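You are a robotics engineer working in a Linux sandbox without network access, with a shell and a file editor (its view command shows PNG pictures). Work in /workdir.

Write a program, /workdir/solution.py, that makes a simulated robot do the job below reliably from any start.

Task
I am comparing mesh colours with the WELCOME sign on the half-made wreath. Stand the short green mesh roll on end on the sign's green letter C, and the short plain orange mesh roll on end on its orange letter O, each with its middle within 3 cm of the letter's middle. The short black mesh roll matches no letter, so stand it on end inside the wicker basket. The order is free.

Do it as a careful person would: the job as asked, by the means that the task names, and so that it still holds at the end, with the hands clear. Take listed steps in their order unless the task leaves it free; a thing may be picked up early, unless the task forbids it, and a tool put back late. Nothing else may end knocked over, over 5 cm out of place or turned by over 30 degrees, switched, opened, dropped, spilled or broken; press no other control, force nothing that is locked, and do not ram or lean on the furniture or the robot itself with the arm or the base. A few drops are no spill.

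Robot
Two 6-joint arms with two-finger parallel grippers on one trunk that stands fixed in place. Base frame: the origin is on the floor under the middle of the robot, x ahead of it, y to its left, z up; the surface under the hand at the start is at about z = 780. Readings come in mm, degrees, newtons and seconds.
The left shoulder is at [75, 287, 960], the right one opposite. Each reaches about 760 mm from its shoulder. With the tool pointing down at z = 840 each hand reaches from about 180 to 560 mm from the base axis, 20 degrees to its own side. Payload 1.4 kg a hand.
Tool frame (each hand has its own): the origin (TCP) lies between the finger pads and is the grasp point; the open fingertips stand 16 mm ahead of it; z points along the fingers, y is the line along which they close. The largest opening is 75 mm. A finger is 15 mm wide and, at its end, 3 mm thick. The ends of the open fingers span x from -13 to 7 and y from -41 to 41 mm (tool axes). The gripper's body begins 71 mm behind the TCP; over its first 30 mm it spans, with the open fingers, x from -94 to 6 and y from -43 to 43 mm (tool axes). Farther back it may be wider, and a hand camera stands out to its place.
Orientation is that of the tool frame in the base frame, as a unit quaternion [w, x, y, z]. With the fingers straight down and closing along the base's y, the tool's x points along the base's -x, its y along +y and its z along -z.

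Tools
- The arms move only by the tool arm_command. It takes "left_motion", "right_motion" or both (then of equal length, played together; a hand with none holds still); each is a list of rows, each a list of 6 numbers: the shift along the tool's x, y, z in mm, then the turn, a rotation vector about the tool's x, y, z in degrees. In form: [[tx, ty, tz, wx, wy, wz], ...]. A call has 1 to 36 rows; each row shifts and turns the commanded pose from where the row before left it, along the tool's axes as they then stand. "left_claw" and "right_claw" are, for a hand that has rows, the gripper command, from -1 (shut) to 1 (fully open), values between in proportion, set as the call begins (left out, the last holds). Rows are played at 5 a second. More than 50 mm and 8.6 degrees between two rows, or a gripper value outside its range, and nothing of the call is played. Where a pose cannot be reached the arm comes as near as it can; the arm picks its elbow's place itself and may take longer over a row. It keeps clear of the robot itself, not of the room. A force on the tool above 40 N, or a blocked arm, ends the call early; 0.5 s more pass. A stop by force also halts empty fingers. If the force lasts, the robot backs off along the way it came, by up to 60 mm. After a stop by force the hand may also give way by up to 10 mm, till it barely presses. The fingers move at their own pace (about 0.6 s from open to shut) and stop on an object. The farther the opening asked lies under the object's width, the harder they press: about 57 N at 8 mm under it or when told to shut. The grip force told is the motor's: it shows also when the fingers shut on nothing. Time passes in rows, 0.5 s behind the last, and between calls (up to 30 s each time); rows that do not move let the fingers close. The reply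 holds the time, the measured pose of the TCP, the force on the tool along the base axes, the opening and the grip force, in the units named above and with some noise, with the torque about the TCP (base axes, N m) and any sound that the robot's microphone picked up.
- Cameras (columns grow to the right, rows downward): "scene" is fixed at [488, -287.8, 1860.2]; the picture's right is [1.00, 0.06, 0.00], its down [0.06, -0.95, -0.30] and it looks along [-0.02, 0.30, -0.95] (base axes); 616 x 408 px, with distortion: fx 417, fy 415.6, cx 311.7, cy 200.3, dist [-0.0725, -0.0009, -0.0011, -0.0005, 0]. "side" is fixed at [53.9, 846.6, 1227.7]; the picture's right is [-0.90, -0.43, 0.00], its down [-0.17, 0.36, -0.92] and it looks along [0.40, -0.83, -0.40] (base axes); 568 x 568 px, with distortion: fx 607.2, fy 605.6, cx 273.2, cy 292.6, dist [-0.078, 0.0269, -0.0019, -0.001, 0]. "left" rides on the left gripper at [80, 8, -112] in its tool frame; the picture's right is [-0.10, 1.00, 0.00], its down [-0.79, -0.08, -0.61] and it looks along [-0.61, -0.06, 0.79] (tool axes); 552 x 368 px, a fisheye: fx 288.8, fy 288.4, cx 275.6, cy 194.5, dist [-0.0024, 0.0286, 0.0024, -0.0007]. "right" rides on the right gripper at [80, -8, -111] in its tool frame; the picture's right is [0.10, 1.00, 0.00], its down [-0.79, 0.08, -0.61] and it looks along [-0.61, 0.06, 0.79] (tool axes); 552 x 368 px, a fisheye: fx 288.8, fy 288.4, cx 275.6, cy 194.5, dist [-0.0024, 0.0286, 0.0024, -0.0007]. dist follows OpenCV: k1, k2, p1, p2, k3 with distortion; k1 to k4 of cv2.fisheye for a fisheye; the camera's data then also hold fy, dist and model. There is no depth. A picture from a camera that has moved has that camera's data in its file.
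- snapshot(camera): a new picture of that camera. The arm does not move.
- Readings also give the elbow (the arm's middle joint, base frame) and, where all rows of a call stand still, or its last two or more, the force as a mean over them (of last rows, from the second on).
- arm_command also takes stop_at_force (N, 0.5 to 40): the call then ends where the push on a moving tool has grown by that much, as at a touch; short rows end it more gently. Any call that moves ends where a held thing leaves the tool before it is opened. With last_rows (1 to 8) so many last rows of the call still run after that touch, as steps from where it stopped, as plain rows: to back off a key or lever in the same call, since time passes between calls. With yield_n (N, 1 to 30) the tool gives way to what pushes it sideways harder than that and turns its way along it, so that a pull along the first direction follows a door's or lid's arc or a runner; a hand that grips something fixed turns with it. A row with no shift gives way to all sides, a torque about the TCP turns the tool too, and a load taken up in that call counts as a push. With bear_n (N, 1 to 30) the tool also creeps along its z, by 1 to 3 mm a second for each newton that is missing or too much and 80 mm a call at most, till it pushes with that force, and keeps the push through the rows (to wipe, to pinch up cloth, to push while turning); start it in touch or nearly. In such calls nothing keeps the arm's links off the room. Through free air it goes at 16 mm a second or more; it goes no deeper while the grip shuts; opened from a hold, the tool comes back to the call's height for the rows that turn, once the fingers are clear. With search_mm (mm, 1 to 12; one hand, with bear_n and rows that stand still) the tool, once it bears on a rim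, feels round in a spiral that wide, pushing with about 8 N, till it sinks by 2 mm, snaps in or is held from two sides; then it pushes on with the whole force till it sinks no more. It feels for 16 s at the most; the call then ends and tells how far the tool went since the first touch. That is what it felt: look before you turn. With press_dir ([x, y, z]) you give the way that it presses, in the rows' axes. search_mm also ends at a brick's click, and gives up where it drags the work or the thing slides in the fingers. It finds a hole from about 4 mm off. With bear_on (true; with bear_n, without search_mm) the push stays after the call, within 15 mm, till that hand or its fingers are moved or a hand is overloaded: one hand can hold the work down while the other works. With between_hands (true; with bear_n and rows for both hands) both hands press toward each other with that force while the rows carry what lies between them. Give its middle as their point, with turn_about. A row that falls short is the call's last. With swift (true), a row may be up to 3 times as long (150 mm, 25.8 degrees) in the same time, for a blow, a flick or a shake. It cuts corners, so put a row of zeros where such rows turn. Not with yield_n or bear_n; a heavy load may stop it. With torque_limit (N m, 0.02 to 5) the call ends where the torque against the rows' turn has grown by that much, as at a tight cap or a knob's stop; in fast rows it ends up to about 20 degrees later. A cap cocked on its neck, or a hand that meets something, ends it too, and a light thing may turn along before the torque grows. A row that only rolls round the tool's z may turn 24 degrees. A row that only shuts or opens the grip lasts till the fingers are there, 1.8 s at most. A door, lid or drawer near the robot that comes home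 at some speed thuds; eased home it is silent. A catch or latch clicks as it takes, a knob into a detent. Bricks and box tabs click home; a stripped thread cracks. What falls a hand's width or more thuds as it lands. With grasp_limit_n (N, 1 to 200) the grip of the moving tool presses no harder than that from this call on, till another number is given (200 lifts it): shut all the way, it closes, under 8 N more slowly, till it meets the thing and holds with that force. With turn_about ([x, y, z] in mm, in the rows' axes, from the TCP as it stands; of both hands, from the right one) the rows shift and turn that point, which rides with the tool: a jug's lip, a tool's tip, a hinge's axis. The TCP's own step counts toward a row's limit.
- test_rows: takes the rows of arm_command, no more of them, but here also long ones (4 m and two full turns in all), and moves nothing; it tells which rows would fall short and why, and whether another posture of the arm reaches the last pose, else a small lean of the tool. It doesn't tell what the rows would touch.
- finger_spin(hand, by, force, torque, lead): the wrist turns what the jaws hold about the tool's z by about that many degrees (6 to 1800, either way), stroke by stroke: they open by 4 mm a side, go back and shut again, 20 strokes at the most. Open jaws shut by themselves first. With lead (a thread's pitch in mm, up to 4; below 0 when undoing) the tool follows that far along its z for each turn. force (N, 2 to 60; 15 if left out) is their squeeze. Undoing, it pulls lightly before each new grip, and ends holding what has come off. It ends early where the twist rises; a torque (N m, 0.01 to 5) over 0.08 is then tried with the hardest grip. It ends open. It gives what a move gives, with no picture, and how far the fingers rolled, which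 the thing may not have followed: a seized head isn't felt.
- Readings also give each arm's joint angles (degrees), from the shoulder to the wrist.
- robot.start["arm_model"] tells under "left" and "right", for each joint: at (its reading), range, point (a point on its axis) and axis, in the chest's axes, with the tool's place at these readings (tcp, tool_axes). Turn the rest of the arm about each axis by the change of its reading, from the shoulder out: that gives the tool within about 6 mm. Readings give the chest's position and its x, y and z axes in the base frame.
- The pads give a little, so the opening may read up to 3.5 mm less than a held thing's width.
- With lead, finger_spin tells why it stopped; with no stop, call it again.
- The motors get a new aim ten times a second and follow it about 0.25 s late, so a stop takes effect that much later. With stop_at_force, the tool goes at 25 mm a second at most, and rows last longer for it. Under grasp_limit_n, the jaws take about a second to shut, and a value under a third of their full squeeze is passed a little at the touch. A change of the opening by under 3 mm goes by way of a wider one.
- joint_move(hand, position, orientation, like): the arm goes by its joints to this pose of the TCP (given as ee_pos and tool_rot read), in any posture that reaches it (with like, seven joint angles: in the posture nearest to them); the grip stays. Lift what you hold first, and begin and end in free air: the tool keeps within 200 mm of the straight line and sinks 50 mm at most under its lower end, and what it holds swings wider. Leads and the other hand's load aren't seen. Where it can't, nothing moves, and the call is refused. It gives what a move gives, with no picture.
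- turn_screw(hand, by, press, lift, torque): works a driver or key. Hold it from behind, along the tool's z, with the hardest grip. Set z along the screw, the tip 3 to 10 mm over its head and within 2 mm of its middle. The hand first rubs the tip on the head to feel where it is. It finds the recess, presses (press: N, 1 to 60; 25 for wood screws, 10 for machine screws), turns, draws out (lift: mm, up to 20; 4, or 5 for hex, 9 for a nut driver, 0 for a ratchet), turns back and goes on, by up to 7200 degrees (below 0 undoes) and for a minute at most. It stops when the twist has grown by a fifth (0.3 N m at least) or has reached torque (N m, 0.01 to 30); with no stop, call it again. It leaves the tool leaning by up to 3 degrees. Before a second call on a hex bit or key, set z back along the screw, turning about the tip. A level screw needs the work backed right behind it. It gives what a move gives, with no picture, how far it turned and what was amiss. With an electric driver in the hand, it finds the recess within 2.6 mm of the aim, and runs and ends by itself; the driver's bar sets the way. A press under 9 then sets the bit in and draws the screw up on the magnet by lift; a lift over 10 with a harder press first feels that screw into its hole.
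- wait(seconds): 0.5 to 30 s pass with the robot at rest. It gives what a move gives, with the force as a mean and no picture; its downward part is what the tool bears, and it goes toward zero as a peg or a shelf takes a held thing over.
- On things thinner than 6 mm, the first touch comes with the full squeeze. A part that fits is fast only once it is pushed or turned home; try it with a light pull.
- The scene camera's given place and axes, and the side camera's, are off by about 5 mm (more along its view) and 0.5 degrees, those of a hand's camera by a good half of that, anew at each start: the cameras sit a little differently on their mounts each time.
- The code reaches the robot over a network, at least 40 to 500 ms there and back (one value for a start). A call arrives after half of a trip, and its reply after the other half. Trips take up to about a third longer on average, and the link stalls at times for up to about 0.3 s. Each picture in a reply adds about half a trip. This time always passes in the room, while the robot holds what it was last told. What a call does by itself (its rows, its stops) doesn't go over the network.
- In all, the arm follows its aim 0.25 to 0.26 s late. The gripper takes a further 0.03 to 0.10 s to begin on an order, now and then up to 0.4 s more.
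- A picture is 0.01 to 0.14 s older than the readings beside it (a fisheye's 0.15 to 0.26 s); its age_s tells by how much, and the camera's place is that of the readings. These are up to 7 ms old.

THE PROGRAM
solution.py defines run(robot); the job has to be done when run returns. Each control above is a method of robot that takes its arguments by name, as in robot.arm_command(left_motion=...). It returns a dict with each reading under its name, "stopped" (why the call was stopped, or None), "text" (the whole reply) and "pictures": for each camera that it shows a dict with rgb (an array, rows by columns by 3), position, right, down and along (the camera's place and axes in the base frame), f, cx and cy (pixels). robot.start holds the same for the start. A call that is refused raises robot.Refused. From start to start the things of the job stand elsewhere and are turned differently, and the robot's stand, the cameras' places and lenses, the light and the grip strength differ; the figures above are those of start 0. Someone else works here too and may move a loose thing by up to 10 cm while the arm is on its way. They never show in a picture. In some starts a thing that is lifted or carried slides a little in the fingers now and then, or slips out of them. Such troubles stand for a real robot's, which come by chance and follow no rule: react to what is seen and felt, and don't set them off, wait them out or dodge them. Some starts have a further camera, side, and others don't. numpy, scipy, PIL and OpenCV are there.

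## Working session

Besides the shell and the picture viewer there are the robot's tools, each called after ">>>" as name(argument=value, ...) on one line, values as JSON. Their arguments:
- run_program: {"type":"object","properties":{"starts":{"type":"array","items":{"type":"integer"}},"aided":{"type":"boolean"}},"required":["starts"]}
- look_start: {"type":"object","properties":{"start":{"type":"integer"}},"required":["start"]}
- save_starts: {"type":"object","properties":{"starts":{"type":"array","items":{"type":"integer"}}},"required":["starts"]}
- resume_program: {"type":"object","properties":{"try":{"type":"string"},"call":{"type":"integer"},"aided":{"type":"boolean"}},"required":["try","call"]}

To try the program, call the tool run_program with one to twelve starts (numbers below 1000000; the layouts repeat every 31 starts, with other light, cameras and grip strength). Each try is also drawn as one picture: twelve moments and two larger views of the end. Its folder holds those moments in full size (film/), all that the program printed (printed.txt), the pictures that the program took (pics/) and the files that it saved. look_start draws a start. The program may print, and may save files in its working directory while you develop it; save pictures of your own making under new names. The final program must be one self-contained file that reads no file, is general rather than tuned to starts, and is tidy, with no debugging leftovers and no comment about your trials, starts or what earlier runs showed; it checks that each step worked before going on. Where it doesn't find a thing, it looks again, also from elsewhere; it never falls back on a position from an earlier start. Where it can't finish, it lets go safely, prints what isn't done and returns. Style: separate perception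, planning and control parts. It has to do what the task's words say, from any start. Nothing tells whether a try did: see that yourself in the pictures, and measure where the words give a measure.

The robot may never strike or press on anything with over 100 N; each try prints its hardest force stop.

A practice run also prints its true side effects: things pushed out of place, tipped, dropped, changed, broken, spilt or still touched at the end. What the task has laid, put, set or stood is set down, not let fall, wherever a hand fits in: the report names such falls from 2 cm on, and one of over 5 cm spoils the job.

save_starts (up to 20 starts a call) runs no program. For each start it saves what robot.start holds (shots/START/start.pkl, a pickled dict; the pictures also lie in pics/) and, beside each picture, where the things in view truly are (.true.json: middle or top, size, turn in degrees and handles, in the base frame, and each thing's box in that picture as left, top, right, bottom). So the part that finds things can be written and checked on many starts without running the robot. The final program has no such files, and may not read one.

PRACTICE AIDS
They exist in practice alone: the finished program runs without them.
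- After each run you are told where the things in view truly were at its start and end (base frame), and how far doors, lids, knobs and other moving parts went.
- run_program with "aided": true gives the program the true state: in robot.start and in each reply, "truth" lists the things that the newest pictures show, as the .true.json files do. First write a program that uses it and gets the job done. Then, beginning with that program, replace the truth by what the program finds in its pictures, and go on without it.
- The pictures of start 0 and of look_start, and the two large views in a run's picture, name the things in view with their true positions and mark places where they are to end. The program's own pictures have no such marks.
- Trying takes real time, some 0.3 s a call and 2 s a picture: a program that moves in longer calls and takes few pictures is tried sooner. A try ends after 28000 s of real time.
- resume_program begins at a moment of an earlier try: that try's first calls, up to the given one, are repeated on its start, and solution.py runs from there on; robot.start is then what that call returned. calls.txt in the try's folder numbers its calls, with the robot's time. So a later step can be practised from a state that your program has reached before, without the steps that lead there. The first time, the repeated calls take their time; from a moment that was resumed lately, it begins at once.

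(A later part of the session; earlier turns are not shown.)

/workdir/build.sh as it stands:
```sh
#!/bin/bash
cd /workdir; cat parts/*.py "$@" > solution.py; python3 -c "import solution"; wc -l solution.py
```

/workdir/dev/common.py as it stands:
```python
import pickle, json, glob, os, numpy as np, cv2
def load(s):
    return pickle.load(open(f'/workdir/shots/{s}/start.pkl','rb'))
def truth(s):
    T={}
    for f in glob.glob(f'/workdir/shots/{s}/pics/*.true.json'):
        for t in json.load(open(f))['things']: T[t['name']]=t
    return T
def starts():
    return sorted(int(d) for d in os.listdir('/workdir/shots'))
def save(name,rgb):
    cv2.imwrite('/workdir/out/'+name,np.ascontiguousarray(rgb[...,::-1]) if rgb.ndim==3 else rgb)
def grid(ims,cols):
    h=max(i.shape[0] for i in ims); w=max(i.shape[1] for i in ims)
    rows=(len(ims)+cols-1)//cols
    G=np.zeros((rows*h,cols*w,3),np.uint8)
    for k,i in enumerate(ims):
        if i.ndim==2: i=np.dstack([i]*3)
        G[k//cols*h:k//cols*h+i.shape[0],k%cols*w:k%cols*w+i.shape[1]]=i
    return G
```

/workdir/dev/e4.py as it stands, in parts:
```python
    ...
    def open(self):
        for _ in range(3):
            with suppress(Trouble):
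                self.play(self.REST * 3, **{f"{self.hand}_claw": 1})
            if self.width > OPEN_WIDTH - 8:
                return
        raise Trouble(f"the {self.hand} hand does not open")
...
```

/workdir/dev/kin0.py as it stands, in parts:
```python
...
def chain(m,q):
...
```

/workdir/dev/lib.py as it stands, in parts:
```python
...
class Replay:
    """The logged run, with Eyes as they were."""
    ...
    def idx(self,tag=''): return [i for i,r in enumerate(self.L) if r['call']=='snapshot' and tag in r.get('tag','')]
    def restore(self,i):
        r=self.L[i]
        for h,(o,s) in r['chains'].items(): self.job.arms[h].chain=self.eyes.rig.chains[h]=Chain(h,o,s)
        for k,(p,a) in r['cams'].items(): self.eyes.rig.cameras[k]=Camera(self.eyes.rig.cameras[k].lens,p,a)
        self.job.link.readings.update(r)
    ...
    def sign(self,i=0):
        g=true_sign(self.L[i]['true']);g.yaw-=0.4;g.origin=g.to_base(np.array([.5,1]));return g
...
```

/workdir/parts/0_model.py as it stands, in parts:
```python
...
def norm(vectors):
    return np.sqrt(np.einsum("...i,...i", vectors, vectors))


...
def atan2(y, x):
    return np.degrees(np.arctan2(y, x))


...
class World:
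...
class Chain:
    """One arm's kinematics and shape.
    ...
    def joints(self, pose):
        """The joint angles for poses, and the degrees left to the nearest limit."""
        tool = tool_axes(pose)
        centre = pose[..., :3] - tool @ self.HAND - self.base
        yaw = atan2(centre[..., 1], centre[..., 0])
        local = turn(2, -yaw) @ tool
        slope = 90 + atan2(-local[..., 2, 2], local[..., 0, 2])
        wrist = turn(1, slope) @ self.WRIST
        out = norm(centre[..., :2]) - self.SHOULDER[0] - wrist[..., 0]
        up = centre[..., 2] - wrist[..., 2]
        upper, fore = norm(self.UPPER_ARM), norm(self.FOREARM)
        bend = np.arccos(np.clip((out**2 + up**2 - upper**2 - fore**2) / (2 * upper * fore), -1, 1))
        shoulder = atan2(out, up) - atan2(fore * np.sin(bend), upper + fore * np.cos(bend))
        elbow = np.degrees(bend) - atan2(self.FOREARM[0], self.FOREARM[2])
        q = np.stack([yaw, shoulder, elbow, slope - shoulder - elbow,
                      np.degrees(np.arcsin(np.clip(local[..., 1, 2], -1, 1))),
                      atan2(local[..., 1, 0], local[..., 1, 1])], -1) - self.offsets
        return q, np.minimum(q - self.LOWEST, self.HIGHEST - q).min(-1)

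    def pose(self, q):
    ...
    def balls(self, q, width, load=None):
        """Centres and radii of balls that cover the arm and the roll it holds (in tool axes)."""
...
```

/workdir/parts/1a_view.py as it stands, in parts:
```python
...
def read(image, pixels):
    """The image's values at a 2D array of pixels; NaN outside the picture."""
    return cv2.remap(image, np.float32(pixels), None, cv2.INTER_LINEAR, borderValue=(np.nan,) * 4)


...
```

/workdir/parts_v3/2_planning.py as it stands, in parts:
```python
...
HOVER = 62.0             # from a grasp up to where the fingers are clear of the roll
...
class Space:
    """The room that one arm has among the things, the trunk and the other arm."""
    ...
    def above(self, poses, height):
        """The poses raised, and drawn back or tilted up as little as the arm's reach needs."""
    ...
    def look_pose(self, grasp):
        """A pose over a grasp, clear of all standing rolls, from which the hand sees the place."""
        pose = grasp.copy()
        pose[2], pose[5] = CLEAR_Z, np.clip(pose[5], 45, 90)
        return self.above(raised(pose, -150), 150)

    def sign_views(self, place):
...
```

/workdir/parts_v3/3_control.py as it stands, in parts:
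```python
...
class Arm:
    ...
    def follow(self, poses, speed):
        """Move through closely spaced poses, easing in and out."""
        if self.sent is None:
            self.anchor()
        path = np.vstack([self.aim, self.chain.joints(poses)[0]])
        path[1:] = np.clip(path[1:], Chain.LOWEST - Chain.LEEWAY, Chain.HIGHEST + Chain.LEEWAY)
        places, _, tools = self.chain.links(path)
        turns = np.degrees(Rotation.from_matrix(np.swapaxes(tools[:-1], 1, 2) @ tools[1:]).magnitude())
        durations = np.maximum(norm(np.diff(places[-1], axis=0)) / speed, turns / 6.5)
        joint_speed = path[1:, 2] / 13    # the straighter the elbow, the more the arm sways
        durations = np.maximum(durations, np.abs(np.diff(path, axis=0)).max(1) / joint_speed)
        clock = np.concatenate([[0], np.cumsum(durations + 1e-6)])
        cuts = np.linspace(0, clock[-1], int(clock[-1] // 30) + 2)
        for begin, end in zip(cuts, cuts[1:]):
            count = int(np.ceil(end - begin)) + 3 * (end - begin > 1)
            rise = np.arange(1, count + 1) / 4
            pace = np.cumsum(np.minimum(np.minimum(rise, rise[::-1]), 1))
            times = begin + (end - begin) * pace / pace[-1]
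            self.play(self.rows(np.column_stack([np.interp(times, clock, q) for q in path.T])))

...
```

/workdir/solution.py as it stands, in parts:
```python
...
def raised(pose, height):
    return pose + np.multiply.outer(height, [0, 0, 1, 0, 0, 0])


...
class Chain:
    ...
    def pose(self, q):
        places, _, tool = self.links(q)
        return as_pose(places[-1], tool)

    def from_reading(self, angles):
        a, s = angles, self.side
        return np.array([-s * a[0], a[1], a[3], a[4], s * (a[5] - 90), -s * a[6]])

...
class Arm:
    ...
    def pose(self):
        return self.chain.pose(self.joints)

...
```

```bash
cd /workdir; cat > dev/measure.py <<'E'
import sys, numpy as np
# start sign(x,y) green(x,y) orange(x,y) [sign yaw]
worst=0
for l in sys.stdin:
    n,*v=l.split(); s,g,o=np.array(v[:6],float).reshape(3,2); t=np.radians(float(v[6])+84 if len(v)>6 else 0)
    R=np.array([[np.cos(t),-np.sin(t)],[np.sin(t),np.cos(t)]])
    a,b=np.linalg.norm(g-s-R@[1,-1]),np.linalg.norm(o-s-R@[11.4,-68]); worst=max(worst,a,b)
    print(n,'C %.0f O %.0f'%(a,b),end=' | ')
print('worst %.1f'%worst)
E
python3 dev/measure.py <<'E'
350 802 -135 809 -124 757 -186 -129
351 813 -178 803 -168 813 -252
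352 763 172 760 185 765 99
353 763 72 761 82 763 -2
354 763 22 759 37 770 -50
355 763 22 758 32 769 -54
356 763 -28 753 -18 775 -101
357 813 -178 810 -167 816 -252
358 763 -78 757 -66 769 -150
359 763 -28 755 -19 770 -102
360 763 -228 760 -212 776 -299
361 763 -128 765 -117 771 -202
E
ls runs/036_start357; grep -n -B4 -A1 "did not get" runs/035_start249/out.txt | cut -c1-200; grep -l "did not get" runs/*/printed.txt
```

```text
350 C 14 O 7 | 351 C 16 O 13 | 352 C 15 O 11 | 353 C 11 O 13 | 354 C 17 O 6 | 355 C 13 O 10 | 356 C 16 O 5 | 357 C 13 O 10 | 358 C 15 O 7 | 359 C 13 O 7 | 360 C 17 O 3 | 361 C 12 O 7 | worst 17.5
calls.txt
film
film.png
pics
printed.txt
solution.py
82-388  hold [-0.4 -0.6 -6.2] best [-0.4 -0.6 -6.2] 0.75 old 0.25
83-390  hold [-0.4 -0.6 -6.2] best [-0.4 -0.6 -6.2] 0.76 old 0.76
84-396 glance [] white [-5.  -1.5  0. ] black [-6.5  7.4  0.7] green [ 3.4 -0.1  5.2] basket [-4.5  2.8 -0.4] sign [  0.2   2.2 -84.4] | 0.7 0.7 / 1.8 1.9 1.8 1.9 1.8 / 3.8 2.0 1.7 1.4 3.7 / 2.7 2.7 0
85-398  hold [-0.4 -0.6 -6.2] best [-0.4 -1.  -6.8] 0.75 old 0.75
86:Trying again to set the orange roll down: the right hand did not get to its place.
87-403  hold [-0.4 -0.6 -6.2] best [-0.4 -0.6 -5.8] 0.76 old 0.76
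88-409 glance [] white [-5.  -1.5  0. ] black [-6.5  7.4  0.7] green [ 3.4 -0.1  5.2] basket [-4.5  2.8 -0.4] sign [  0.2   2.2 -84.4] | 0.8 0.8 / 1.9 1.9 1.9 1.9 1.9 / 3.9 2.0 1.8 1.5 3.9 / 2.7 2.7 0
89-411  hold [-0.4 -0.6 -6.2] best [-0.4 -0.6 -6.2] 0.76 old 0.76
90:Trying again to set the orange roll down: the right hand did not get to its place.
91-416  hold [-0.4 -0.6 -6.2] best [-0.4 -1.  -6.2] 0.77 old 0.77
runs/022_start316/printed.txt
runs/035_start249/printed.txt
runs/036_start357/printed.txt
```

View /workdir/runs/036_start357/film.png

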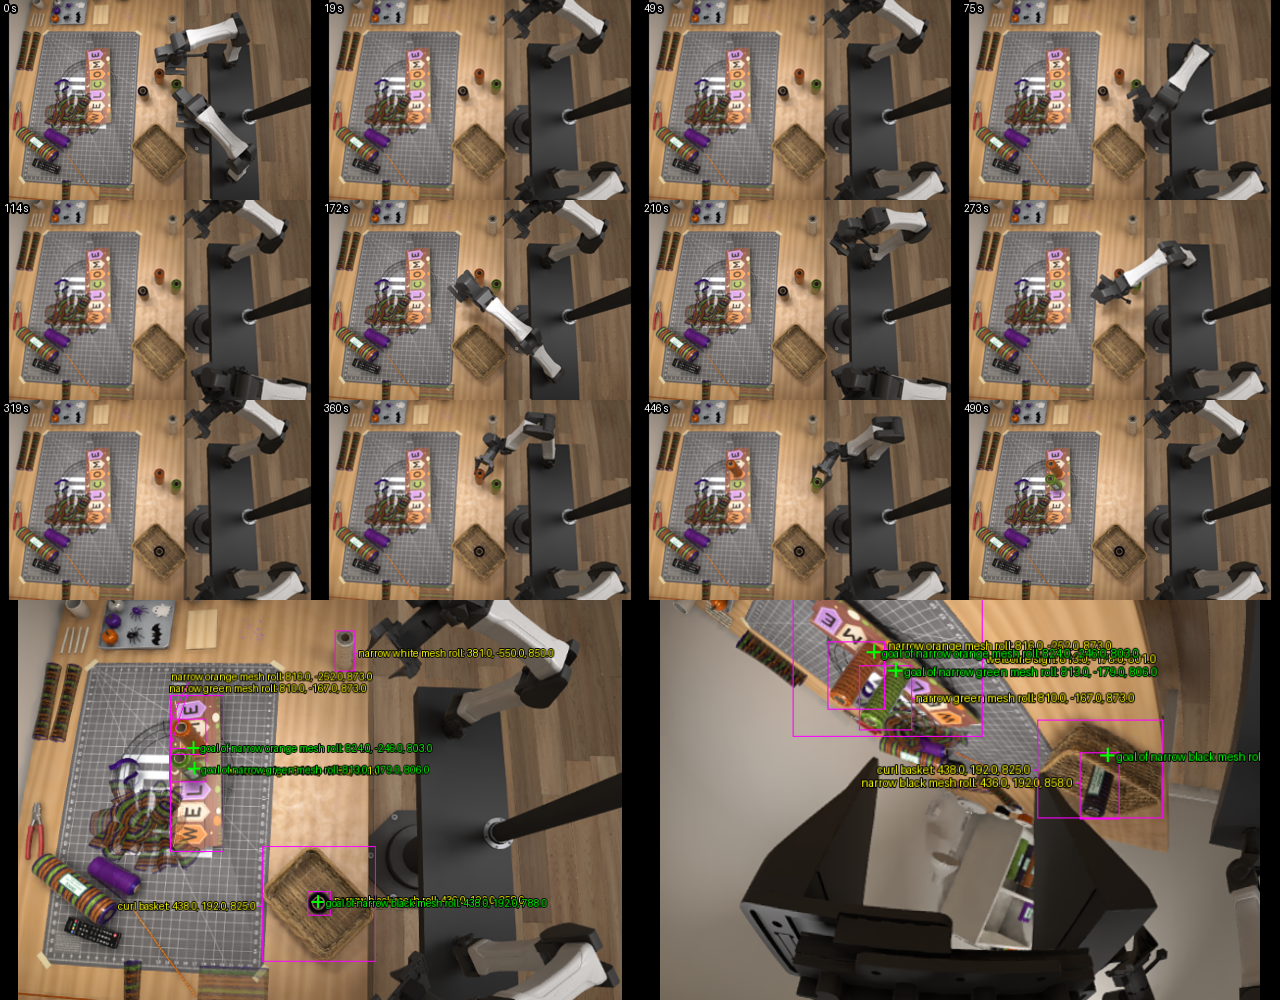

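```bash
cd /workdir; sed -n 48,64p runs/036_start357/calls.txt | tr '\n' ';'; cat parts_v3/*.py dev/harness.py > solution.py; python3 - <<'E'
import sys; sys.path.insert(0,'/workdir/dev')
from lib import *
R=Replay('035_start249');L=R.L;R.restore(398);ch=R.job.arms['right'].chain
for i in range(389,432):
    r=L[i]
    if 'aim' in r: q=ch.from_reading(r['right_joint angles']);print(i,'aim',ch.pose(r['aim']),'got',ch.pose(q)[:3],'q',r['aim'],'dq',q-r['aim'],r['right_contact_force'])
E
```

```text
48 155.4 s arm_command;49 160.2 s arm_command;50 170.0 s arm_command;51 171.3 s wait;52 171.5 s snapshot;53 171.9 s snapshot;54 172.3 s snapshot;55 172.7 s snapshot;56 178.2 s wait;57 178.6 s snapshot;58 179.7 s arm_command;59 181.0 s wait;60 181.2 s snapshot;61 182.6 s arm_command;62 184.4 s arm_command;63 186.5 s arm_command;64 187.9 s arm_command;391 aim [ 788.7 -252.9  944.1    0.     0.5   15.5] got [ 788.  -251.5  938.3] q [ 4.8 69.3 35.8  1.4 -5.1  0.9] dq [ 0.1  0.5 -0.2  0.4  0.  -0.2] [7.2, -0.9, -0.9]
399 aim [ 793.3 -252.6  928.6    0.     0.5   15.7] got [ 790.2 -251.9  924.6] q [ 4.8 72.7 32.5  1.5 -5.1  0.9] dq [ 0.1 -0.9  1.9 -0.1 -0.3  0.2] [-7.3, -0.8, -0.1]
400 aim [ 784.7 -254.   889.     0.     0.    21.1] got [ 790.  -251.8  915.1] q [ 4.7 74.9 32.5  4.8 -5.1  0.9] dq [ 0.2 -1.7  0.3 -2.1 -0.2 -0. ] [-6.7, 0.0, 3.7]
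401 aim [ 777.2 -254.5  917.9    0.     0.    21.1] got [ 778.  -254.   916.7] q [ 4.7 69.4 36.9  5.8 -5.1  0.9] dq [ 0.1  0.   0.6 -1.  -0.2  0.1] [9.5, 0.6, -1.6]
404 aim [ 788.7 -252.9  944.1    0.     0.5   15.5] got [ 787.8 -251.8  940. ] q [ 4.8 69.3 35.8  1.4 -5.1  0.9] dq [ 0.1  0.2  0.1  0.3 -0.2  0.2] [1.3, 1.0, -1.8]
412 aim [ 793.3 -252.6  928.6    0.     0.5   15.7] got [ 791.7 -250.2  928.2] q [ 4.8 72.7 32.5  1.5 -5.1  0.9] dq [ 0.2 -0.6  1.  -0.1 -0.2  0.2] [-9.5, -0.5, -0.9]
413 aim [ 790.1 -254.9  910.8    0.     0.3   18. ] got [ 790.8 -251.8  915.8] q [ 4.6 73.7 32.5  2.9 -4.9  0.9] dq [ 0.2 -0.4  0.2 -0.5  0.   0.1] [10.6, 0.6, 0.4]
414 aim [ 782.6 -255.3  939.1    0.     0.3   18. ] got [ 779.9 -254.   921.5] q [ 4.6 68.5 36.4  4.2 -4.9  0.9] dq [ 0.1  1.1  0.1  0.8  0.   0.1] [-0.6, 0.4, -2.2]
417 aim [ 788.7 -252.9  944.1    0.     0.5   15.5] got [ 788.6 -250.8  943. ] q [ 4.8 69.3 35.8  1.4 -5.1  0.9] dq [ 0.2  0.5 -1.   0.9 -0.3  0.2] [-9.4, -1.2, -1.1]
425 aim [ 793.3 -252.6  928.6    0.     0.5   15.7] got [ 791.8 -250.5  930.3] q [ 4.8 72.7 32.5  1.5 -5.1  0.9] dq [ 0.2 -0.8  1.1 -0.2 -0.3  0.2] [-13.0, -1.7, -0.4]
426 aim [ 793.3 -252.6  914.6    0.     0.5   15.7] got [ 791.9 -250.5  916.3] q [ 4.8 73.1 34.8 -1.2 -5.1  0.9] dq [ 0.2 -0.5  0.4  0.4 -0.3  0.2] [-5.1, -0.4, 1.0]
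427 aim [ 793.3 -252.6  910.6    0.     0.5   15.7] got [ 793.  -250.4  916. ] q [ 4.8 73.3 35.3 -1.9 -5.1  0.9] dq [ 0.2 -0.6  0.3  0.  -0.3  0.2] [0.4, -0.1, 1.6]
428 aim [ 793.3 -252.6  906.6    0.     0.5   15.7] got [ 794.2 -250.3  917.3] q [ 4.8 73.5 35.8 -2.6 -5.1  0.9] dq [ 0.2 -0.9  0.4 -0.6 -0.3  0.2] [1.9, -0.7, 2.9]
429 aim [ 793.3 -252.6  914.3    0.     0.5   15.7] got [ 793.1 -251.7  917.8] q [ 4.8 73.1 34.8 -1.3 -5.1  0.9] dq [ 0.1 -0.3 -0.   0.3 -0.3  0.2] [-4.7, 0.6, -2.3]
```

>>> run_program(starts=[357], aided=true)

```text
start 357: the program ran to its end; ended at 399 s after 191 calls; force stops 0; side effects: none; picture: runs/037_start357/film.png
truly, at the start (base frame, mm): narrow black mesh roll middle [532.0, -115.0, 850.0], turned -75.0 degrees; basket top [438.0, 192.0, 788.0], turned 135.0 degrees; narrow green mesh roll middle [356.0, -157.0, 850.0], turned -102.0 degrees; welcome sign middle [813.0, -178.0, 801.0], turned -84.0 degrees; narrow orange mesh roll middle [448.0, -216.0, 850.0], turned 98.0 degrees; sign face top [824.0, -299.0, 803.0], turned -85.0 degrees; curl basket middle [438.0, 192.0, 825.0], turned 135.0 degrees; narrow white mesh roll middle [381.0, -550.0, 850.0], turned -90.0 degrees
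truly, at the end (base frame, mm): narrow black mesh roll middle [437.0, 193.0, 858.0], turned -27.0 degrees; basket top [438.0, 192.0, 788.0], turned 135.0 degrees; narrow green mesh roll middle [808.0, -168.0, 873.0], turned -156.0 degrees; welcome sign middle [813.0, -178.0, 801.0], turned -84.0 degrees; narrow orange mesh roll middle [816.0, -254.0, 873.0], turned 50.0 degrees; sign face top [824.0, -299.0, 803.0], turned -85.0 degrees; narrow white mesh roll middle [381.0, -550.0, 850.0], turned -90.0 degrees; curl basket middle [438.0, 192.0, 825.0], turned 135.0 degrees
Done: all three rolls stand in their places. 
cpu 137 s, 82 pictures
```

```bash
cd /workdir; cp dev/final_v2.py solution.py; grep -m1 PLAN runs/037_start357/out.txt; python3 - <<'E'
import sys; sys.path.insert(0,'/workdir/dev')
from lib import *
R=Replay('037_start357');L=R.L;R.restore(R.idx('pick')[0])
for i in range(49,70):
    r=L[i]
    if 'aim' in r: h=r['hand'];ch=R.job.arms[h].chain;q=ch.from_reading(r[h+'_joint angles']);print(i,h,'aim',ch.pose(r['aim']),'got',ch.pose(q)[:3],'q',r['aim'],'dq',q-r['aim'])
E
```

```text
49 PLAN black left 3.6 [ 527.2 -110.6  891.   -42.    -0.3   45.1] [431.1 197.6 898.  -30.    0.   45. ] True [-406.5 -342.8]
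49 right aim [ 306.8 -345.4 1132.5   47.6  -18.7   48.6] got [ 306.8 -345.2 1132.4] q [-24. -22.  94.  76.  34. -68.] dq [ 0.1  0.2 -0.2  0.2 -0.1  0.2]
50 left aim [ 525.3 -109.   970.   -42.    -0.3   45.1] got [ 525.1 -109.1  974.1] q [-40.4  55.1  36.1  44.4  -2.8  -1. ] dq [-0.1 -0.2 -0.5  0.3  0.2 -0.2]
58 left aim [ 528.2 -112.1  959.3  -42.    -0.5   45.5] got [ 528.6 -112.6  963.9] q [-40.4  57.   34.8  44.1  -2.9  -1.1] dq [-0.1 -0.1 -0.7  0.3  0.2 -0.2]
61 left aim [ 527.2 -109.8  954.6  -42.    -1.1   46.1] got [ 526.6 -110.5  953.2] q [-40.2  56.5  36.5  43.5  -3.6  -1.4] dq [-0.   0.2 -0.2  0.1 -0.1 -0. ]
62 left aim [ 531.  -113.1  892.6  -42.    -1.1   46.1] got [ 531.3 -113.4  896.7] q [-40.2  56.8  50.   29.6  -3.6  -1.4] dq [ 0.1 -0.2 -0.4  0.4 -0.2 -0. ]
63 left aim [ 530.8 -112.8  889.3  -42.    -1.1   46.1] got [ 530.9 -113.1  894.3] q [-40.2  56.7  50.9  28.8  -3.6  -1.4] dq [ 0.1 -0.1 -0.8  0.8 -0.2 -0. ]
66 left aim [ 530.8 -112.8  889.3  -42.    -1.1   46.1] got [ 533.1 -114.   892.5] q [-40.2  56.7  50.9  28.8  -3.6  -1.4] dq [ 0.2 -0.1 -0.  -0.7 -0.3 -0.1]
69 left aim [ 530.8 -112.8  921.3  -42.    -1.1   46.1] got [ 529.2 -111.1  916.7] q [-40.2  56.7  43.7  36.   -3.6  -1.4] dq [ 0.2 -0.   0.7 -0.  -0.4 -0.1]
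```

```bash
cd /workdir; python3 - <<'E'
for d in ('parts','parts_v3'):
    p=f'{d}/0_model.py'; s=open(p).read()
    old=s[s.index('        bend = np.arccos(np.clip((out**2'):s.index('        q = np.stack([yaw, shoulder')]
    s=s.replace(old,'''        straight = -atan2(self.FOREARM[0], self.FOREARM[2])
        cosine = np.clip((out**2 + up**2 - upper**2 - fore**2) / (2 * upper * fore), -1, 1)
        needed = straight + np.degrees(np.arccos(cosine))
        elbow = np.maximum(needed, (self.LOWEST + self.offsets)[2] - self.LEEWAY)
        bend = np.radians(elbow - straight)
        shoulder = atan2(out, up) - atan2(fore * np.sin(bend), upper + fore * np.cos(bend))
''')
    s=s.replace('return q, np.minimum(q - self.LOWEST, self.HIGHEST - q).min(-1)\n','return q, np.minimum(q - self.LOWEST, self.HIGHEST - q).min(-1) + needed - elbow\n')
    s=s.replace('''        """The joint angles for poses, and the degrees left to the nearest limit."""''','''        """The joint angles for poses, and the degrees left to the nearest limit.

        Toward a pose that is too far away the arm reaches as far as it may.
        """''')
    open(p,'w').write(s)
E
./build.sh; python3 - <<'E'
import sys; sys.path.insert(0,'/workdir/dev'); sys.path.insert(0,'/workdir')
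import numpy as np, solution as S, final_v2 as O
np.set_printoptions(precision=1,suppress=True)
rng=np.random.default_rng(0)
off=rng.normal(size=6)
a,b=S.Chain('right',off,np.ones(3)),O.Chain('right',off,np.ones(3))
P=rng.uniform([200,-700,800,-90,-20,-20],[900,300,1100,90,20,120],(20000,6))
(qa,ma),(qb,mb)=a.joints(P),b.joints(P)
ok=mb>-1.5
print(ok.sum(),np.abs(qa-qb)[ok].max(),np.abs(ma-mb)[ok].max(),((ma>-1.5)==ok).all(),((ma>=0)==(mb>=0)).all())
for x in (780,790,795,800,810):
    p=np.array([x,-252,928,0,0,15.7]);print(a.pose(np.clip(a.joints(p)[0],a.LOWEST-1.5,a.HIGHEST+1.5)),b.pose(np.clip(b.joints(p)[0],a.LOWEST-1.5,a.HIGHEST+1.5)))
# does above() behave the same?
W=S.World();other=S.Chain('left').balls(S.LOOKOUT,75)
sa,sb=S.Space(a,W,other),O.Space(b,O.World(),other)
good=P[mb>=0]
for h in (32,62,114,150):
    A,B=sa.above(good,h),sb.above(good,h);d=np.abs(A-B).max(1);print(h,(d>.01).sum(),d.max(),(a.joints(A)[1]>=0).sum(),(b.joints(B)[1]>=0).sum())
E
```

```text
1702 solution.py
5877 2.842170943040401e-14 4.263256414560601e-14 True True
[ 780.  -252.   928.    -0.     0.    15.7] [ 780.  -252.   928.    -0.     0.    15.7]
[ 790.  -252.   928.     0.     0.    15.7] [ 790.  -252.   928.     0.     0.    15.7]
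[ 795.  -252.   928.    -0.    -0.    15.7] [ 795.  -252.   928.    -0.    -0.    15.7]
[ 800.  -252.   928.    -0.     0.    15.7] [ 800.  -252.   928.    -0.     0.    15.7]
[ 802.2 -252.6  926.9   -0.    -0.    15.7] [ 759.4 -256.   776.5    0.3   -1.5   35. ]
32 33 19.5 5630 5629
62 74 30.22659434054566 5493 5493
114 184 44.72591639560301 5216 5233
150 281 52.68309523235854 4997 5036
```

```bash
cd /workdir; python3 - <<'E'
import sys; sys.path.insert(0,'/workdir/dev'); sys.path.insert(0,'/workdir')
import numpy as np, solution as S, final_v2 as O
np.set_printoptions(precision=1,suppress=True)
rng=np.random.default_rng(0)
a,b=S.Chain('right'),O.Chain('right')
P=rng.uniform([250,-700,885,-90,-3,5],[850,300,915,90,3,100],(12000,6))
W=S.World();other=S.Chain('left').balls(S.LOOKOUT,75)
sa,sb=S.Space(a,W,other),O.Space(b,O.World(),other)
good=P[(b.joints(P)[1]>=0)];good=good[a.joints(sa.above(good,62))[1]>=0];print(len(good))
for h in (32,62,70,114):
    A,B=sa.above(good,h),sb.above(good,h);d=np.abs(A-B).max(1);print(h,(d>.01).sum(),d.max(),(a.joints(A)[1]>=0).sum(),(b.joints(B)[1]>=0).sum())
A=np.array([sa.look_pose(g) for g in good[:1200]]);B=np.array([sb.look_pose(g) for g in good[:1200]])
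print((a.joints(A)[1]>=0).sum(),(b.joints(B)[1]>=0).sum())
# what does clipping do to infeasible look poses / raised poses?
for name,X in (('look',A),('114',sa.above(good,114)),('70',sa.above(good,70))):
    q,m=a.joints(X);Y=a.pose(np.clip(q,a.LOWEST-1.5,a.HIGHEST+1.5));d=Y[:,:3]-X[:,:3];i=np.argsort(d[:,2])[:4]
    print(name,(S.norm(d)>3).sum());[print('  ',X[j],q[j],d[j]) for j in i]
E
```

```text
4547
32 18 7.366549061260912 4547 4547
62 49 21.483574381686026 4547 4547
70 56 22.479437761815348 4516 4516
114 130 34.607544086710504 4302 4302
1166 1166
look 26
   [328.4 -47.2 970.  -47.8  -2.6  13.8] [ 65.2  48.9  64.5 125.1 -62.8 148.8] [ 26.6  75.9 -59.6]
   [305.1   9.8 970.  -64.    0.3  40.5] [ 63.1  56.5  32.5 126.1 -37.5 139.5] [ 52.6 123.4 -27.8]
   [385.8 -64.9 970.  -78.6   0.9  40.5] [ 47.4  56.5  32.5 125.  -38.4 138.6] [ 80.1  99.3 -27.1]
   [ 455.7 -419.1  970.    82.8   -0.4   32.4] [ -31.7   56.7   34.8  121.4   50.3 -130.6] [ 95.1 -63.5 -21.6]
114 233
   [ 347.2 -346.1 1006.9   74.     2.8    0.6] [ -40.2   35.1   97.4  136.    65.8 -175.9] [  25.6  -41.3 -103.1]
   [ 314.1 -363.6 1016.7   65.1   -0.1    0.7] [ -49.3   27.1  107.7  133.4   65.6 -178.5] [ 13.1 -39.6 -98.4]
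   [ 311.5 -184.4 1005.6  -66.2    1.6    6.3] [ 54.7  32.4  94.7 130.8 -58.6 171.2] [ 21.6  60.2 -95. ]
   [ 398.5 -254.9 1010.9  -74.3    0.4    2.3] [ 34.7  41.3  82.9 138.9 -70.9 173.8] [ 41.4  42.6 -92.8]
70 21
   [ 411.3 -331.   980.4  -89.7    2.3    8.3] [ 20.1  42.4  79.3 124.7 -69.  160.1] [ 48.4  27.2 -62.3]
   [ 254.1 -307.8  975.2   87.1   -1.5   27.5] [ -36.1    4.9  117.5  103.4   48.5 -145.7] [ 21.2 -27.7 -29.1]
   [ 337.9 -178.1  977.5  -73.8    2.    28.7] [ 45.2  26.8  87.  106.8 -50.9 140. ] [ 30.3  40.7 -28.8]
   [ 327.2 -108.4  969.4  -55.5   -2.    24.8] [ 57.2  32.4  82.4 106.2 -56.3 134. ] [ 22.6  43.3 -27.2]
```

```bash
cd /workdir; python3 - <<'E'
for d in ('parts','parts_v3'):
    p=f'{d}/3_control.py'; s=open(p).read()
    s=s.replace('''        """Move through closely spaced poses, easing in and out."""''','''        """Move through closely spaced poses, as far as they are within reach, easing in and out."""''')
    s=s.replace('''        path = np.vstack([self.aim, self.chain.joints(poses)[0]])
        path[1:] = np.clip(path[1:], Chain.LOWEST - Chain.LEEWAY, Chain.HIGHEST + Chain.LEEWAY)
''','''        path = np.clip(self.chain.joints(poses)[0], Chain.LOWEST - Chain.LEEWAY, Chain.HIGHEST + Chain.LEEWAY)
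        within_reach = np.cumprod(norm(self.chain.pose(path)[:, :3] - poses[:, :3]) < 12).sum()
        path = np.vstack([self.aim, path[:max(within_reach, 1)]])
''')
    open(p,'w').write(s)
    p=f'{d}/2_planning.py'; s=open(p).read()
    s=s.replace('''        """A pose over a grasp, clear of all standing rolls, from which the hand sees the place."""''','''        """A pose over a grasp from which the hand sees the place, if possible clear of all standing rolls."""''')
    s=s.replace('''        return self.above(raised(pose, -150), 150)
''','''        pose = self.above(raised(pose, -150), 150)
        return pose if self.chain.joints(pose)[1] > -Chain.LEEWAY else self.above(grasp, HOVER)
''')
    open(p,'w').write(s)
E
./build.sh; diff solution.py dev/final_v2.py | head -70; cp solution.py dev/final_v3.py; awk 'length>120{print FILENAME":"FNR": "length}' solution.py; grep -c DBG solution.py
```

```text
1704 solution.py
251,254c251
<         """The joint angles for poses, and the degrees left to the nearest limit.
< 
<         Toward a pose that is too far away the arm reaches as far as it may.
<         """
---
>         """The joint angles for poses, and the degrees left to the nearest limit."""
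264,268c261
<         straight = -atan2(self.FOREARM[0], self.FOREARM[2])
<         cosine = np.clip((out**2 + up**2 - upper**2 - fore**2) / (2 * upper * fore), -1, 1)
<         needed = straight + np.degrees(np.arccos(cosine))
<         elbow = np.maximum(needed, (self.LOWEST + self.offsets)[2] - self.LEEWAY)
<         bend = np.radians(elbow - straight)
---
>         bend = np.arccos(np.clip((out**2 + up**2 - upper**2 - fore**2) / (2 * upper * fore), -1, 1))
269a263
>         elbow = np.degrees(bend) - atan2(self.FOREARM[0], self.FOREARM[2])
273c267
<         return q, np.minimum(q - self.LOWEST, self.HIGHEST - q).min(-1) + needed - elbow
---
>         return q, np.minimum(q - self.LOWEST, self.HIGHEST - q).min(-1)
1139c1133
<         """A pose over a grasp from which the hand sees the place, if possible clear of all standing rolls."""
---
>         """A pose over a grasp, clear of all standing rolls, from which the hand sees the place."""
1142,1143c1136
<         pose = self.above(raised(pose, -150), 150)
<         return pose if self.chain.joints(pose)[1] > -Chain.LEEWAY else self.above(grasp, HOVER)
---
>         return self.above(raised(pose, -150), 150)
1429c1422
<         """Move through closely spaced poses, as far as they are within reach, easing in and out."""
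---
>         """Move through closely spaced poses, easing in and out."""
1432,1434c1425,1426
<         path = np.clip(self.chain.joints(poses)[0], Chain.LOWEST - Chain.LEEWAY, Chain.HIGHEST + Chain.LEEWAY)
<         within_reach = np.cumprod(norm(self.chain.pose(path)[:, :3] - poses[:, :3]) < 12).sum()
<         path = np.vstack([self.aim, path[:max(within_reach, 1)]])
---
>         path = np.vstack([self.aim, self.chain.joints(poses)[0]])
>         path[1:] = np.clip(path[1:], Chain.LOWEST - Chain.LEEWAY, Chain.HIGHEST + Chain.LEEWAY)
0
```

>>> run_program(starts=[362,363,364,365,366,367,368,369,370,371,372,373])

```text
start 362: the program ran to its end; ended at 382 s after 192 calls; force stops 0; side effects: none; picture: runs/038_start362/film.png
truly, at the start (base frame, mm): narrow black mesh roll middle [340.0, -101.0, 850.0], turned -109.0 degrees; basket top [461.0, 159.0, 789.0], turned 23.0 degrees; narrow green mesh roll middle [386.0, -180.0, 850.0], turned -90.0 degrees; welcome sign middle [813.0, -178.0, 801.0], turned -84.0 degrees; narrow orange mesh roll middle [473.0, -262.0, 850.0], turned 56.0 degrees; sign face top [824.0, -299.0, 803.0], turned -85.0 degrees; curl basket middle [461.0, 159.0, 826.0], turned 23.0 degrees; narrow white mesh roll middle [386.0, -550.0, 850.0], turned -90.0 degrees
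truly, at the end (base frame, mm): narrow black mesh roll middle [459.0, 160.0, 859.0], turned -74.0 degrees; basket top [461.0, 159.0, 789.0], turned 23.0 degrees; narrow green mesh roll middle [814.0, -168.0, 873.0], turned -129.0 degrees; welcome sign middle [813.0, -178.0, 801.0], turned -84.0 degrees; narrow orange mesh roll middle [821.0, -251.0, 873.0], turned 57.0 degrees; sign face top [824.0, -299.0, 803.0], turned -85.0 degrees; narrow white mesh roll middle [386.0, -550.0, 850.0], turned -90.0 degrees; curl basket middle [461.0, 159.0, 826.0], turned 23.0 degrees
Done: all three rolls stand in their places.

start 363: the program ran to its end; ended at 360 s after 189 calls; force stops 0; side effects: none; picture: runs/038_start363/film.png
truly, at the start (base frame, mm): narrow black mesh roll middle [488.0, -83.0, 850.0], turned -14.0 degrees; basket top [459.0, 229.0, 789.0], turned 162.0 degrees; narrow green mesh roll middle [457.0, -179.0, 850.0], turned 102.0 degrees; welcome sign middle [813.0, -178.0, 801.0], turned -84.0 degrees; narrow orange mesh roll middle [360.0, -433.0, 850.0], turned -174.0 degrees; sign face top [824.0, -299.0, 803.0], turned -85.0 degrees; curl basket middle [459.0, 229.0, 826.0], turned 162.0 degrees; narrow white mesh roll middle [367.0, -550.0, 850.0], turned -90.0 degrees
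truly, at the end (base frame, mm): narrow black mesh roll middle [460.0, 227.0, 859.0], turned 52.0 degrees; basket top [459.0, 229.0, 789.0], turned 162.0 degrees; narrow green mesh roll middle [808.0, -167.0, 873.0], turned 96.0 degrees; welcome sign middle [813.0, -178.0, 801.0], turned -84.0 degrees; narrow orange mesh roll middle [818.0, -250.0, 873.0], turned -114.0 degrees; sign face top [824.0, -299.0, 803.0], turned -85.0 degrees; narrow white mesh roll middle [367.0, -550.0, 850.0], turned -90.0 degrees; curl basket middle [459.0, 229.0, 826.0], turned 162.0 degrees
Done: all three rolls stand in their places.

start 364: the program ran to its end; ended at 369 s after 188 calls; force stops 0; side effects: none; picture: runs/038_start364/film.png
truly, at the start (base frame, mm): narrow black mesh roll middle [336.0, 142.0, 850.0], turned -16.0 degrees; basket top [321.0, 468.0, 788.0], turned 1.0 degrees; narrow green mesh roll middle [258.0, 110.0, 850.0], turned -5.0 degrees; welcome sign middle [713.0, 22.0, 801.0], turned -84.0 degrees; narrow orange mesh roll middle [410.0, -75.0, 850.0], turned 110.0 degrees; sign face top [724.0, -99.0, 803.0], turned -85.0 degrees; narrow white mesh roll middle [335.0, -296.0, 850.0], turned -90.0 degrees; curl basket middle [321.0, 468.0, 825.0], turned 1.0 degrees
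truly, at the end (base frame, mm): narrow black mesh roll middle [323.0, 464.0, 858.0], turned 8.0 degrees; narrow green mesh roll middle [712.0, 28.0, 873.0], turned 49.0 degrees; welcome sign middle [713.0, 22.0, 801.0], turned -84.0 degrees; narrow orange mesh roll middle [720.0, -51.0, 873.0], turned 92.0 degrees; sign face top [724.0, -99.0, 803.0], turned -85.0 degrees; narrow white mesh roll middle [335.0, -296.0, 850.0], turned -90.0 degrees; curl basket middle [321.0, 468.0, 825.0], turned 1.0 degrees
Done: all three rolls stand in their places.

start 365: the program ran to its end; ended at 433 s after 195 calls; force stops 0; side effects: none; picture: runs/038_start365/film.png
truly, at the start (base frame, mm): narrow black mesh roll middle [384.0, -331.0, 850.0], turned -116.0 degrees; basket top [411.0, -124.0, 788.0], turned -107.0 degrees; narrow green mesh roll middle [385.0, -438.0, 850.0], turned -90.0 degrees; welcome sign middle [763.0, -328.0, 801.0], turned -84.0 degrees; narrow orange mesh roll middle [306.0, -597.0, 850.0], turned 132.0 degrees; sign face top [775.0, -449.0, 803.0], turned -85.0 degrees; curl basket middle [411.0, -124.0, 825.0], turned -107.0 degrees; flat striped mesh piece middle [612.0, 350.0, 782.0], its own corners [[517.0, 477.0, 787.0], [517.0, 223.0, 790.0], [707.0, 223.0, 790.0], [707.0, 477.0, 787.0]], 100% lying open
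truly, at the end (base frame, mm): narrow black mesh roll middle [412.0, -126.0, 858.0], turned -80.0 degrees; basket top [411.0, -124.0, 788.0], turned -107.0 degrees; narrow green mesh roll middle [757.0, -316.0, 873.0], turned -102.0 degrees; welcome sign middle [763.0, -328.0, 801.0], turned -84.0 degrees; narrow orange mesh roll middle [778.0, -402.0, 873.0], turned 173.0 degrees; sign face top [775.0, -449.0, 803.0], turned -85.0 degrees; curl basket middle [411.0, -124.0, 825.0], turned -107.0 degrees
Done: all three rolls stand in their places.

start 366: the program ran to its end; ended at 366 s after 191 calls; force stops 0; side effects: none; picture: runs/038_start366/film.png
truly, at the start (base frame, mm): narrow black mesh roll middle [482.0, -15.0, 850.0], turned 56.0 degrees; basket top [429.0, 171.0, 789.0], turned 176.0 degrees; narrow green mesh roll middle [492.0, -138.0, 850.0], turned -42.0 degrees; welcome sign middle [763.0, 22.0, 801.0], turned -84.0 degrees; narrow orange mesh roll middle [385.0, -202.0, 850.0], turned -90.0 degrees; sign face top [774.0, -99.0, 803.0], turned -85.0 degrees; curl basket middle [429.0, 171.0, 826.0], turned 176.0 degrees; narrow white mesh roll middle [385.0, -432.0, 850.0], turned -90.0 degrees
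truly, at the end (base frame, mm): narrow black mesh roll middle [426.0, 169.0, 859.0], turned 75.0 degrees; basket top [429.0, 171.0, 789.0], turned 176.0 degrees; narrow green mesh roll middle [765.0, 30.0, 873.0], turned -30.0 degrees; welcome sign middle [763.0, 22.0, 801.0], turned -84.0 degrees; narrow orange mesh roll middle [764.0, -52.0, 873.0], turned -66.0 degrees; sign face top [774.0, -99.0, 803.0], turned -85.0 degrees; narrow white mesh roll middle [385.0, -432.0, 850.0], turned -90.0 degrees; curl basket middle [429.0, 171.0, 826.0], turned 176.0 degrees
Done: all three rolls stand in their places.

start 367: the program ran to its end; ended at 413 s after 203 calls; force stops 0; side effects: none; picture: runs/038_start367/film.png
truly, at the start (base frame, mm): narrow black mesh roll middle [450.0, 49.0, 850.0], turned -84.0 degrees; basket top [335.0, 270.0, 788.0], turned -53.0 degrees; narrow green mesh roll middle [453.0, -116.0, 851.0], turned -71.0 degrees; welcome sign middle [713.0, -78.0, 801.0], turned -84.0 degrees; narrow orange mesh roll middle [431.0, -329.0, 850.0], turned -3.0 degrees; sign face top [725.0, -199.0, 803.0], turned -85.0 degrees; narrow white mesh roll middle [367.0, -450.0, 850.0], turned -90.0 degrees; curl basket middle [335.0, 270.0, 825.0], turned -53.0 degrees; flat striped mesh piece middle [562.0, 600.0, 782.0], its own corners [[467.0, 727.0, 787.0], [467.0, 473.0, 790.0], [657.0, 473.0, 790.0], [657.0, 727.0, 787.0]], 100% lying open
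truly, at the end (base frame, mm): narrow black mesh roll middle [332.0, 261.0, 858.0], turned -60.0 degrees; basket top [335.0, 270.0, 788.0], turned -53.0 degrees; narrow green mesh roll middle [713.0, -69.0, 873.0], turned -59.0 degrees; welcome sign middle [713.0, -78.0, 801.0], turned -84.0 degrees; narrow orange mesh roll middle [718.0, -153.0, 873.0], turned 18.0 degrees; sign face top [725.0, -199.0, 803.0], turned -85.0 degrees; narrow white mesh roll middle [367.0, -450.0, 850.0], turned -90.0 degrees; curl basket middle [335.0, 270.0, 825.0], turned -53.0 degrees
Done: all three rolls stand in their places.

start 368: the program ran to its end; ended at 373 s after 190 calls; force stops 0; side effects: none; picture: runs/038_start368/film.png
truly, at the start (base frame, mm): narrow black mesh roll middle [327.0, 129.0, 850.0], turned -93.0 degrees; basket top [374.0, 496.0, 788.0], turned 106.0 degrees; narrow green mesh roll middle [306.0, 54.0, 850.0], turned 176.0 degrees; welcome sign middle [763.0, 22.0, 801.0], turned -84.0 degrees; narrow orange mesh roll middle [384.0, -70.0, 850.0], turned -78.0 degrees; sign face top [775.0, -99.0, 803.0], turned -85.0 degrees; narrow white mesh roll middle [385.0, -258.0, 850.0], turned -90.0 degrees; curl basket middle [374.0, 496.0, 825.0], turned 106.0 degrees
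truly, at the end (base frame, mm): narrow black mesh roll middle [374.0, 491.0, 858.0], turned 32.0 degrees; narrow green mesh roll middle [764.0, 30.0, 873.0], turned -160.0 degrees; welcome sign middle [763.0, 22.0, 801.0], turned -84.0 degrees; narrow orange mesh roll middle [767.0, -54.0, 873.0], turned -96.0 degrees; sign face top [775.0, -99.0, 803.0], turned -85.0 degrees; narrow white mesh roll middle [385.0, -258.0, 850.0], turned -90.0 degrees; curl basket middle [374.0, 496.0, 825.0], turned 106.0 degrees
Done: all three rolls stand in their places.

start 369: the program ran to its end; ended at 363 s after 194 calls; force stops 0; side effects: none; picture: runs/038_start369/film.png
truly, at the start (base frame, mm): narrow black mesh roll middle [357.0, 18.0, 850.0], turned 67.0 degrees; basket top [441.0, 232.0, 789.0], turned -78.0 degrees; narrow green mesh roll middle [287.0, -110.0, 850.0], turned -76.0 degrees; welcome sign middle [763.0, -128.0, 801.0], turned -84.0 degrees; narrow orange mesh roll middle [504.0, -170.0, 850.0], turned -5.0 degrees; sign face top [774.0, -249.0, 803.0], turned -85.0 degrees; curl basket middle [441.0, 232.0, 826.0], turned -78.0 degrees; narrow white mesh roll middle [385.0, -402.0, 850.0], turned -90.0 degrees
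truly, at the end (base frame, mm): narrow black mesh roll middle [435.0, 233.0, 859.0], turned 103.0 degrees; basket top [441.0, 232.0, 789.0], turned -78.0 degrees; narrow green mesh roll middle [765.0, -116.0, 873.0], turned -148.0 degrees; welcome sign middle [763.0, -128.0, 801.0], turned -84.0 degrees; narrow orange mesh roll middle [768.0, -201.0, 873.0], turned -11.0 degrees; sign face top [774.0, -249.0, 803.0], turned -85.0 degrees; narrow white mesh roll middle [385.0, -402.0, 850.0], turned -90.0 degrees; curl basket middle [441.0, 232.0, 826.0], turned -78.0 degrees
Done: all three rolls stand in their places.

start 370: the program ran to its end; ended at 371 s after 189 calls; force stops 0; side effects: none; picture: runs/038_start370/film.png
truly, at the start (base frame, mm): narrow black mesh roll middle [346.0, 254.0, 850.0], turned -9.0 degrees; basket top [419.0, 531.0, 788.0], turned 46.0 degrees; narrow green mesh roll middle [528.0, 274.0, 850.0], turned 126.0 degrees; welcome sign middle [813.0, 222.0, 801.0], turned -84.0 degrees; narrow orange mesh roll middle [405.0, 48.0, 850.0], turned 89.0 degrees; sign face top [825.0, 101.0, 803.0], turned -85.0 degrees; narrow white mesh roll middle [435.0, -208.0, 850.0], turned -90.0 degrees; curl basket middle [419.0, 531.0, 825.0], turned 46.0 degrees
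truly, at the end (base frame, mm): narrow black mesh roll middle [420.0, 532.0, 858.0], turned 29.0 degrees; narrow green mesh roll middle [809.0, 233.0, 873.0], turned 120.0 degrees; welcome sign middle [813.0, 222.0, 801.0], turned -84.0 degrees; narrow orange mesh roll middle [811.0, 146.0, 873.0], turned 119.0 degrees; sign face top [825.0, 101.0, 803.0], turned -85.0 degrees; narrow white mesh roll middle [435.0, -208.0, 850.0], turned -90.0 degrees; curl basket middle [419.0, 531.0, 825.0], turned 46.0 degrees
Done: all three rolls stand in their places.

start 371: the program ran to its end; ended at 408 s after 190 calls; force stops 0; side effects: none; picture: runs/038_start371/film.png
truly, at the start (base frame, mm): narrow black mesh roll middle [493.0, 86.0, 850.0], turned 41.0 degrees; basket top [704.0, 245.0, 788.0], turned 135.0 degrees; narrow green mesh roll middle [389.0, 64.0, 850.0], turned -135.0 degrees; welcome sign middle [732.0, -277.0, 801.0], turned -129.0 degrees; narrow orange mesh roll middle [343.0, -63.0, 850.0], turned -9.0 degrees; sign face top [654.0, -370.0, 803.0], turned -130.0 degrees; narrow white mesh roll middle [414.0, -197.0, 850.0], turned -135.0 degrees
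truly, at the end (base frame, mm): narrow black mesh roll middle [697.0, 234.0, 858.0], turned 71.0 degrees; basket top [704.0, 245.0, 788.0], turned 135.0 degrees; narrow green mesh roll middle [741.0, -268.0, 873.0], turned -135.0 degrees; welcome sign middle [732.0, -277.0, 801.0], turned -129.0 degrees; narrow orange mesh roll middle [688.0, -338.0, 873.0], turned -33.0 degrees; sign face top [654.0, -370.0, 803.0], turned -130.0 degrees; narrow white mesh roll middle [414.0, -197.0, 850.0], turned -135.0 degrees
Done: all three rolls stand in their places.

start 372: the program ran to its end; ended at 400 s after 190 calls; force stops 0; side effects: none; picture: runs/038_start372/film.png
truly, at the start (base frame, mm): narrow black mesh roll middle [447.0, -10.0, 850.0], turned -52.0 degrees; basket top [382.0, 312.0, 788.0], turned 109.0 degrees; narrow green mesh roll middle [390.0, -92.0, 850.0], turned 89.0 degrees; welcome sign middle [763.0, -28.0, 801.0], turned -84.0 degrees; narrow orange mesh roll middle [461.0, -304.0, 850.0], turned 127.0 degrees; sign face top [775.0, -149.0, 803.0], turned -85.0 degrees; narrow white mesh roll middle [385.0, -487.0, 850.0], turned -90.0 degrees; curl basket middle [382.0, 312.0, 825.0], turned 109.0 degrees
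truly, at the end (base frame, mm): narrow black mesh roll middle [389.0, 308.0, 858.0], turned 44.0 degrees; basket top [382.0, 312.0, 788.0], turned 109.0 degrees; narrow green mesh roll middle [743.0, -22.0, 873.0], turned 102.0 degrees; welcome sign middle [763.0, -28.0, 801.0], turned -84.0 degrees; narrow orange mesh roll middle [771.0, -101.0, 873.0], turned 145.0 degrees; sign face top [775.0, -149.0, 803.0], turned -85.0 degrees; narrow white mesh roll middle [385.0, -487.0, 850.0], turned -90.0 degrees; curl basket middle [382.0, 312.0, 825.0], turned 109.0 degrees
Done: all three rolls stand in their places.

start 373: the program ran to its end; ended at 415 s after 204 calls; force stops 0; side effects: none; picture: runs/038_start373/film.png
truly, at the start (base frame, mm): narrow black mesh roll middle [547.0, -23.0, 850.0], turned 54.0 degrees; basket top [433.0, 166.0, 788.0], turned -16.0 degrees; narrow green mesh roll middle [422.0, -114.0, 850.0], turned 13.0 degrees; welcome sign middle [813.0, -178.0, 801.0], turned -84.0 degrees; narrow orange mesh roll middle [344.0, -177.0, 850.0], turned 104.0 degrees; sign face top [824.0, -299.0, 803.0], turned -85.0 degrees; curl basket middle [433.0, 166.0, 825.0], turned -16.0 degrees; narrow white mesh roll middle [435.0, -496.0, 850.0], turned -90.0 degrees
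truly, at the end (base frame, mm): narrow black mesh roll middle [433.0, 164.0, 858.0], turned 66.0 degrees; basket top [433.0, 166.0, 788.0], turned -16.0 degrees; narrow green mesh roll middle [814.0, -164.0, 873.0], turned -5.0 degrees; welcome sign middle [813.0, -178.0, 801.0], turned -84.0 degrees; narrow orange mesh roll middle [820.0, -252.0, 873.0], turned 52.0 degrees; sign face top [824.0, -299.0, 803.0], turned -85.0 degrees; narrow white mesh roll middle [435.0, -496.0, 850.0], turned -90.0 degrees; curl basket middle [433.0, 166.0, 825.0], turned -16.0 degrees
Done: all three rolls stand in their places.
```

```bash
cd /workdir; python3 dev/measure.py <<'E'
362 813 -178 814 -168 821 -251
363 813 -178 808 -167 818 -250
364 713 22 712 28 720 -51
365 763 -328 757 -316 778 -402
366 763 22 765 30 764 -52
367 713 -78 713 -69 718 -153
368 763 22 764 30 767 -54
369 763 -128 765 -116 768 -201
370 813 222 809 233 811 146
371 732 -277 741 -268 688 -338 -129
372 763 -28 743 -22 771 -101
373 813 -178 814 -164 820 -252
E
md5sum solution.py dev/final_v3.py; ls shots | sort -n | tr '\n' ' '
```

```text
362 C 11 O 6 | 363 C 13 O 8 | 364 C 7 O 7 | 365 C 15 O 7 | 366 C 9 O 12 | 367 C 10 O 9 | 368 C 9 O 11 | 369 C 13 O 8 | 370 C 13 O 16 | 371 C 14 O 6 | 372 C 22 O 6 | 373 C 15 O 7 | worst 22.1
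2e3e2d017fe8b14dcf002e2aca417dc8  solution.py
2e3e2d017fe8b14dcf002e2aca417dc8  dev/final_v3.py
0 1 2 3 4 5 6 7 8 9 10 11 12 13 14 15 16 17 18 19 20 21 22 23 24 25 26 27 28 29 30 31 32 33 35 36 37 38 39 100 101 102 103 104 105 106 107 108 109 110 111 112 113 114 115 116 117 118 119 120 121 122 123 125 126 128 129 130 131 132 133 134 135 136 137 138 139 140 141 142 143 144 145 146 147 148 149 150 151 152 153 154 155 156 157 159 
```

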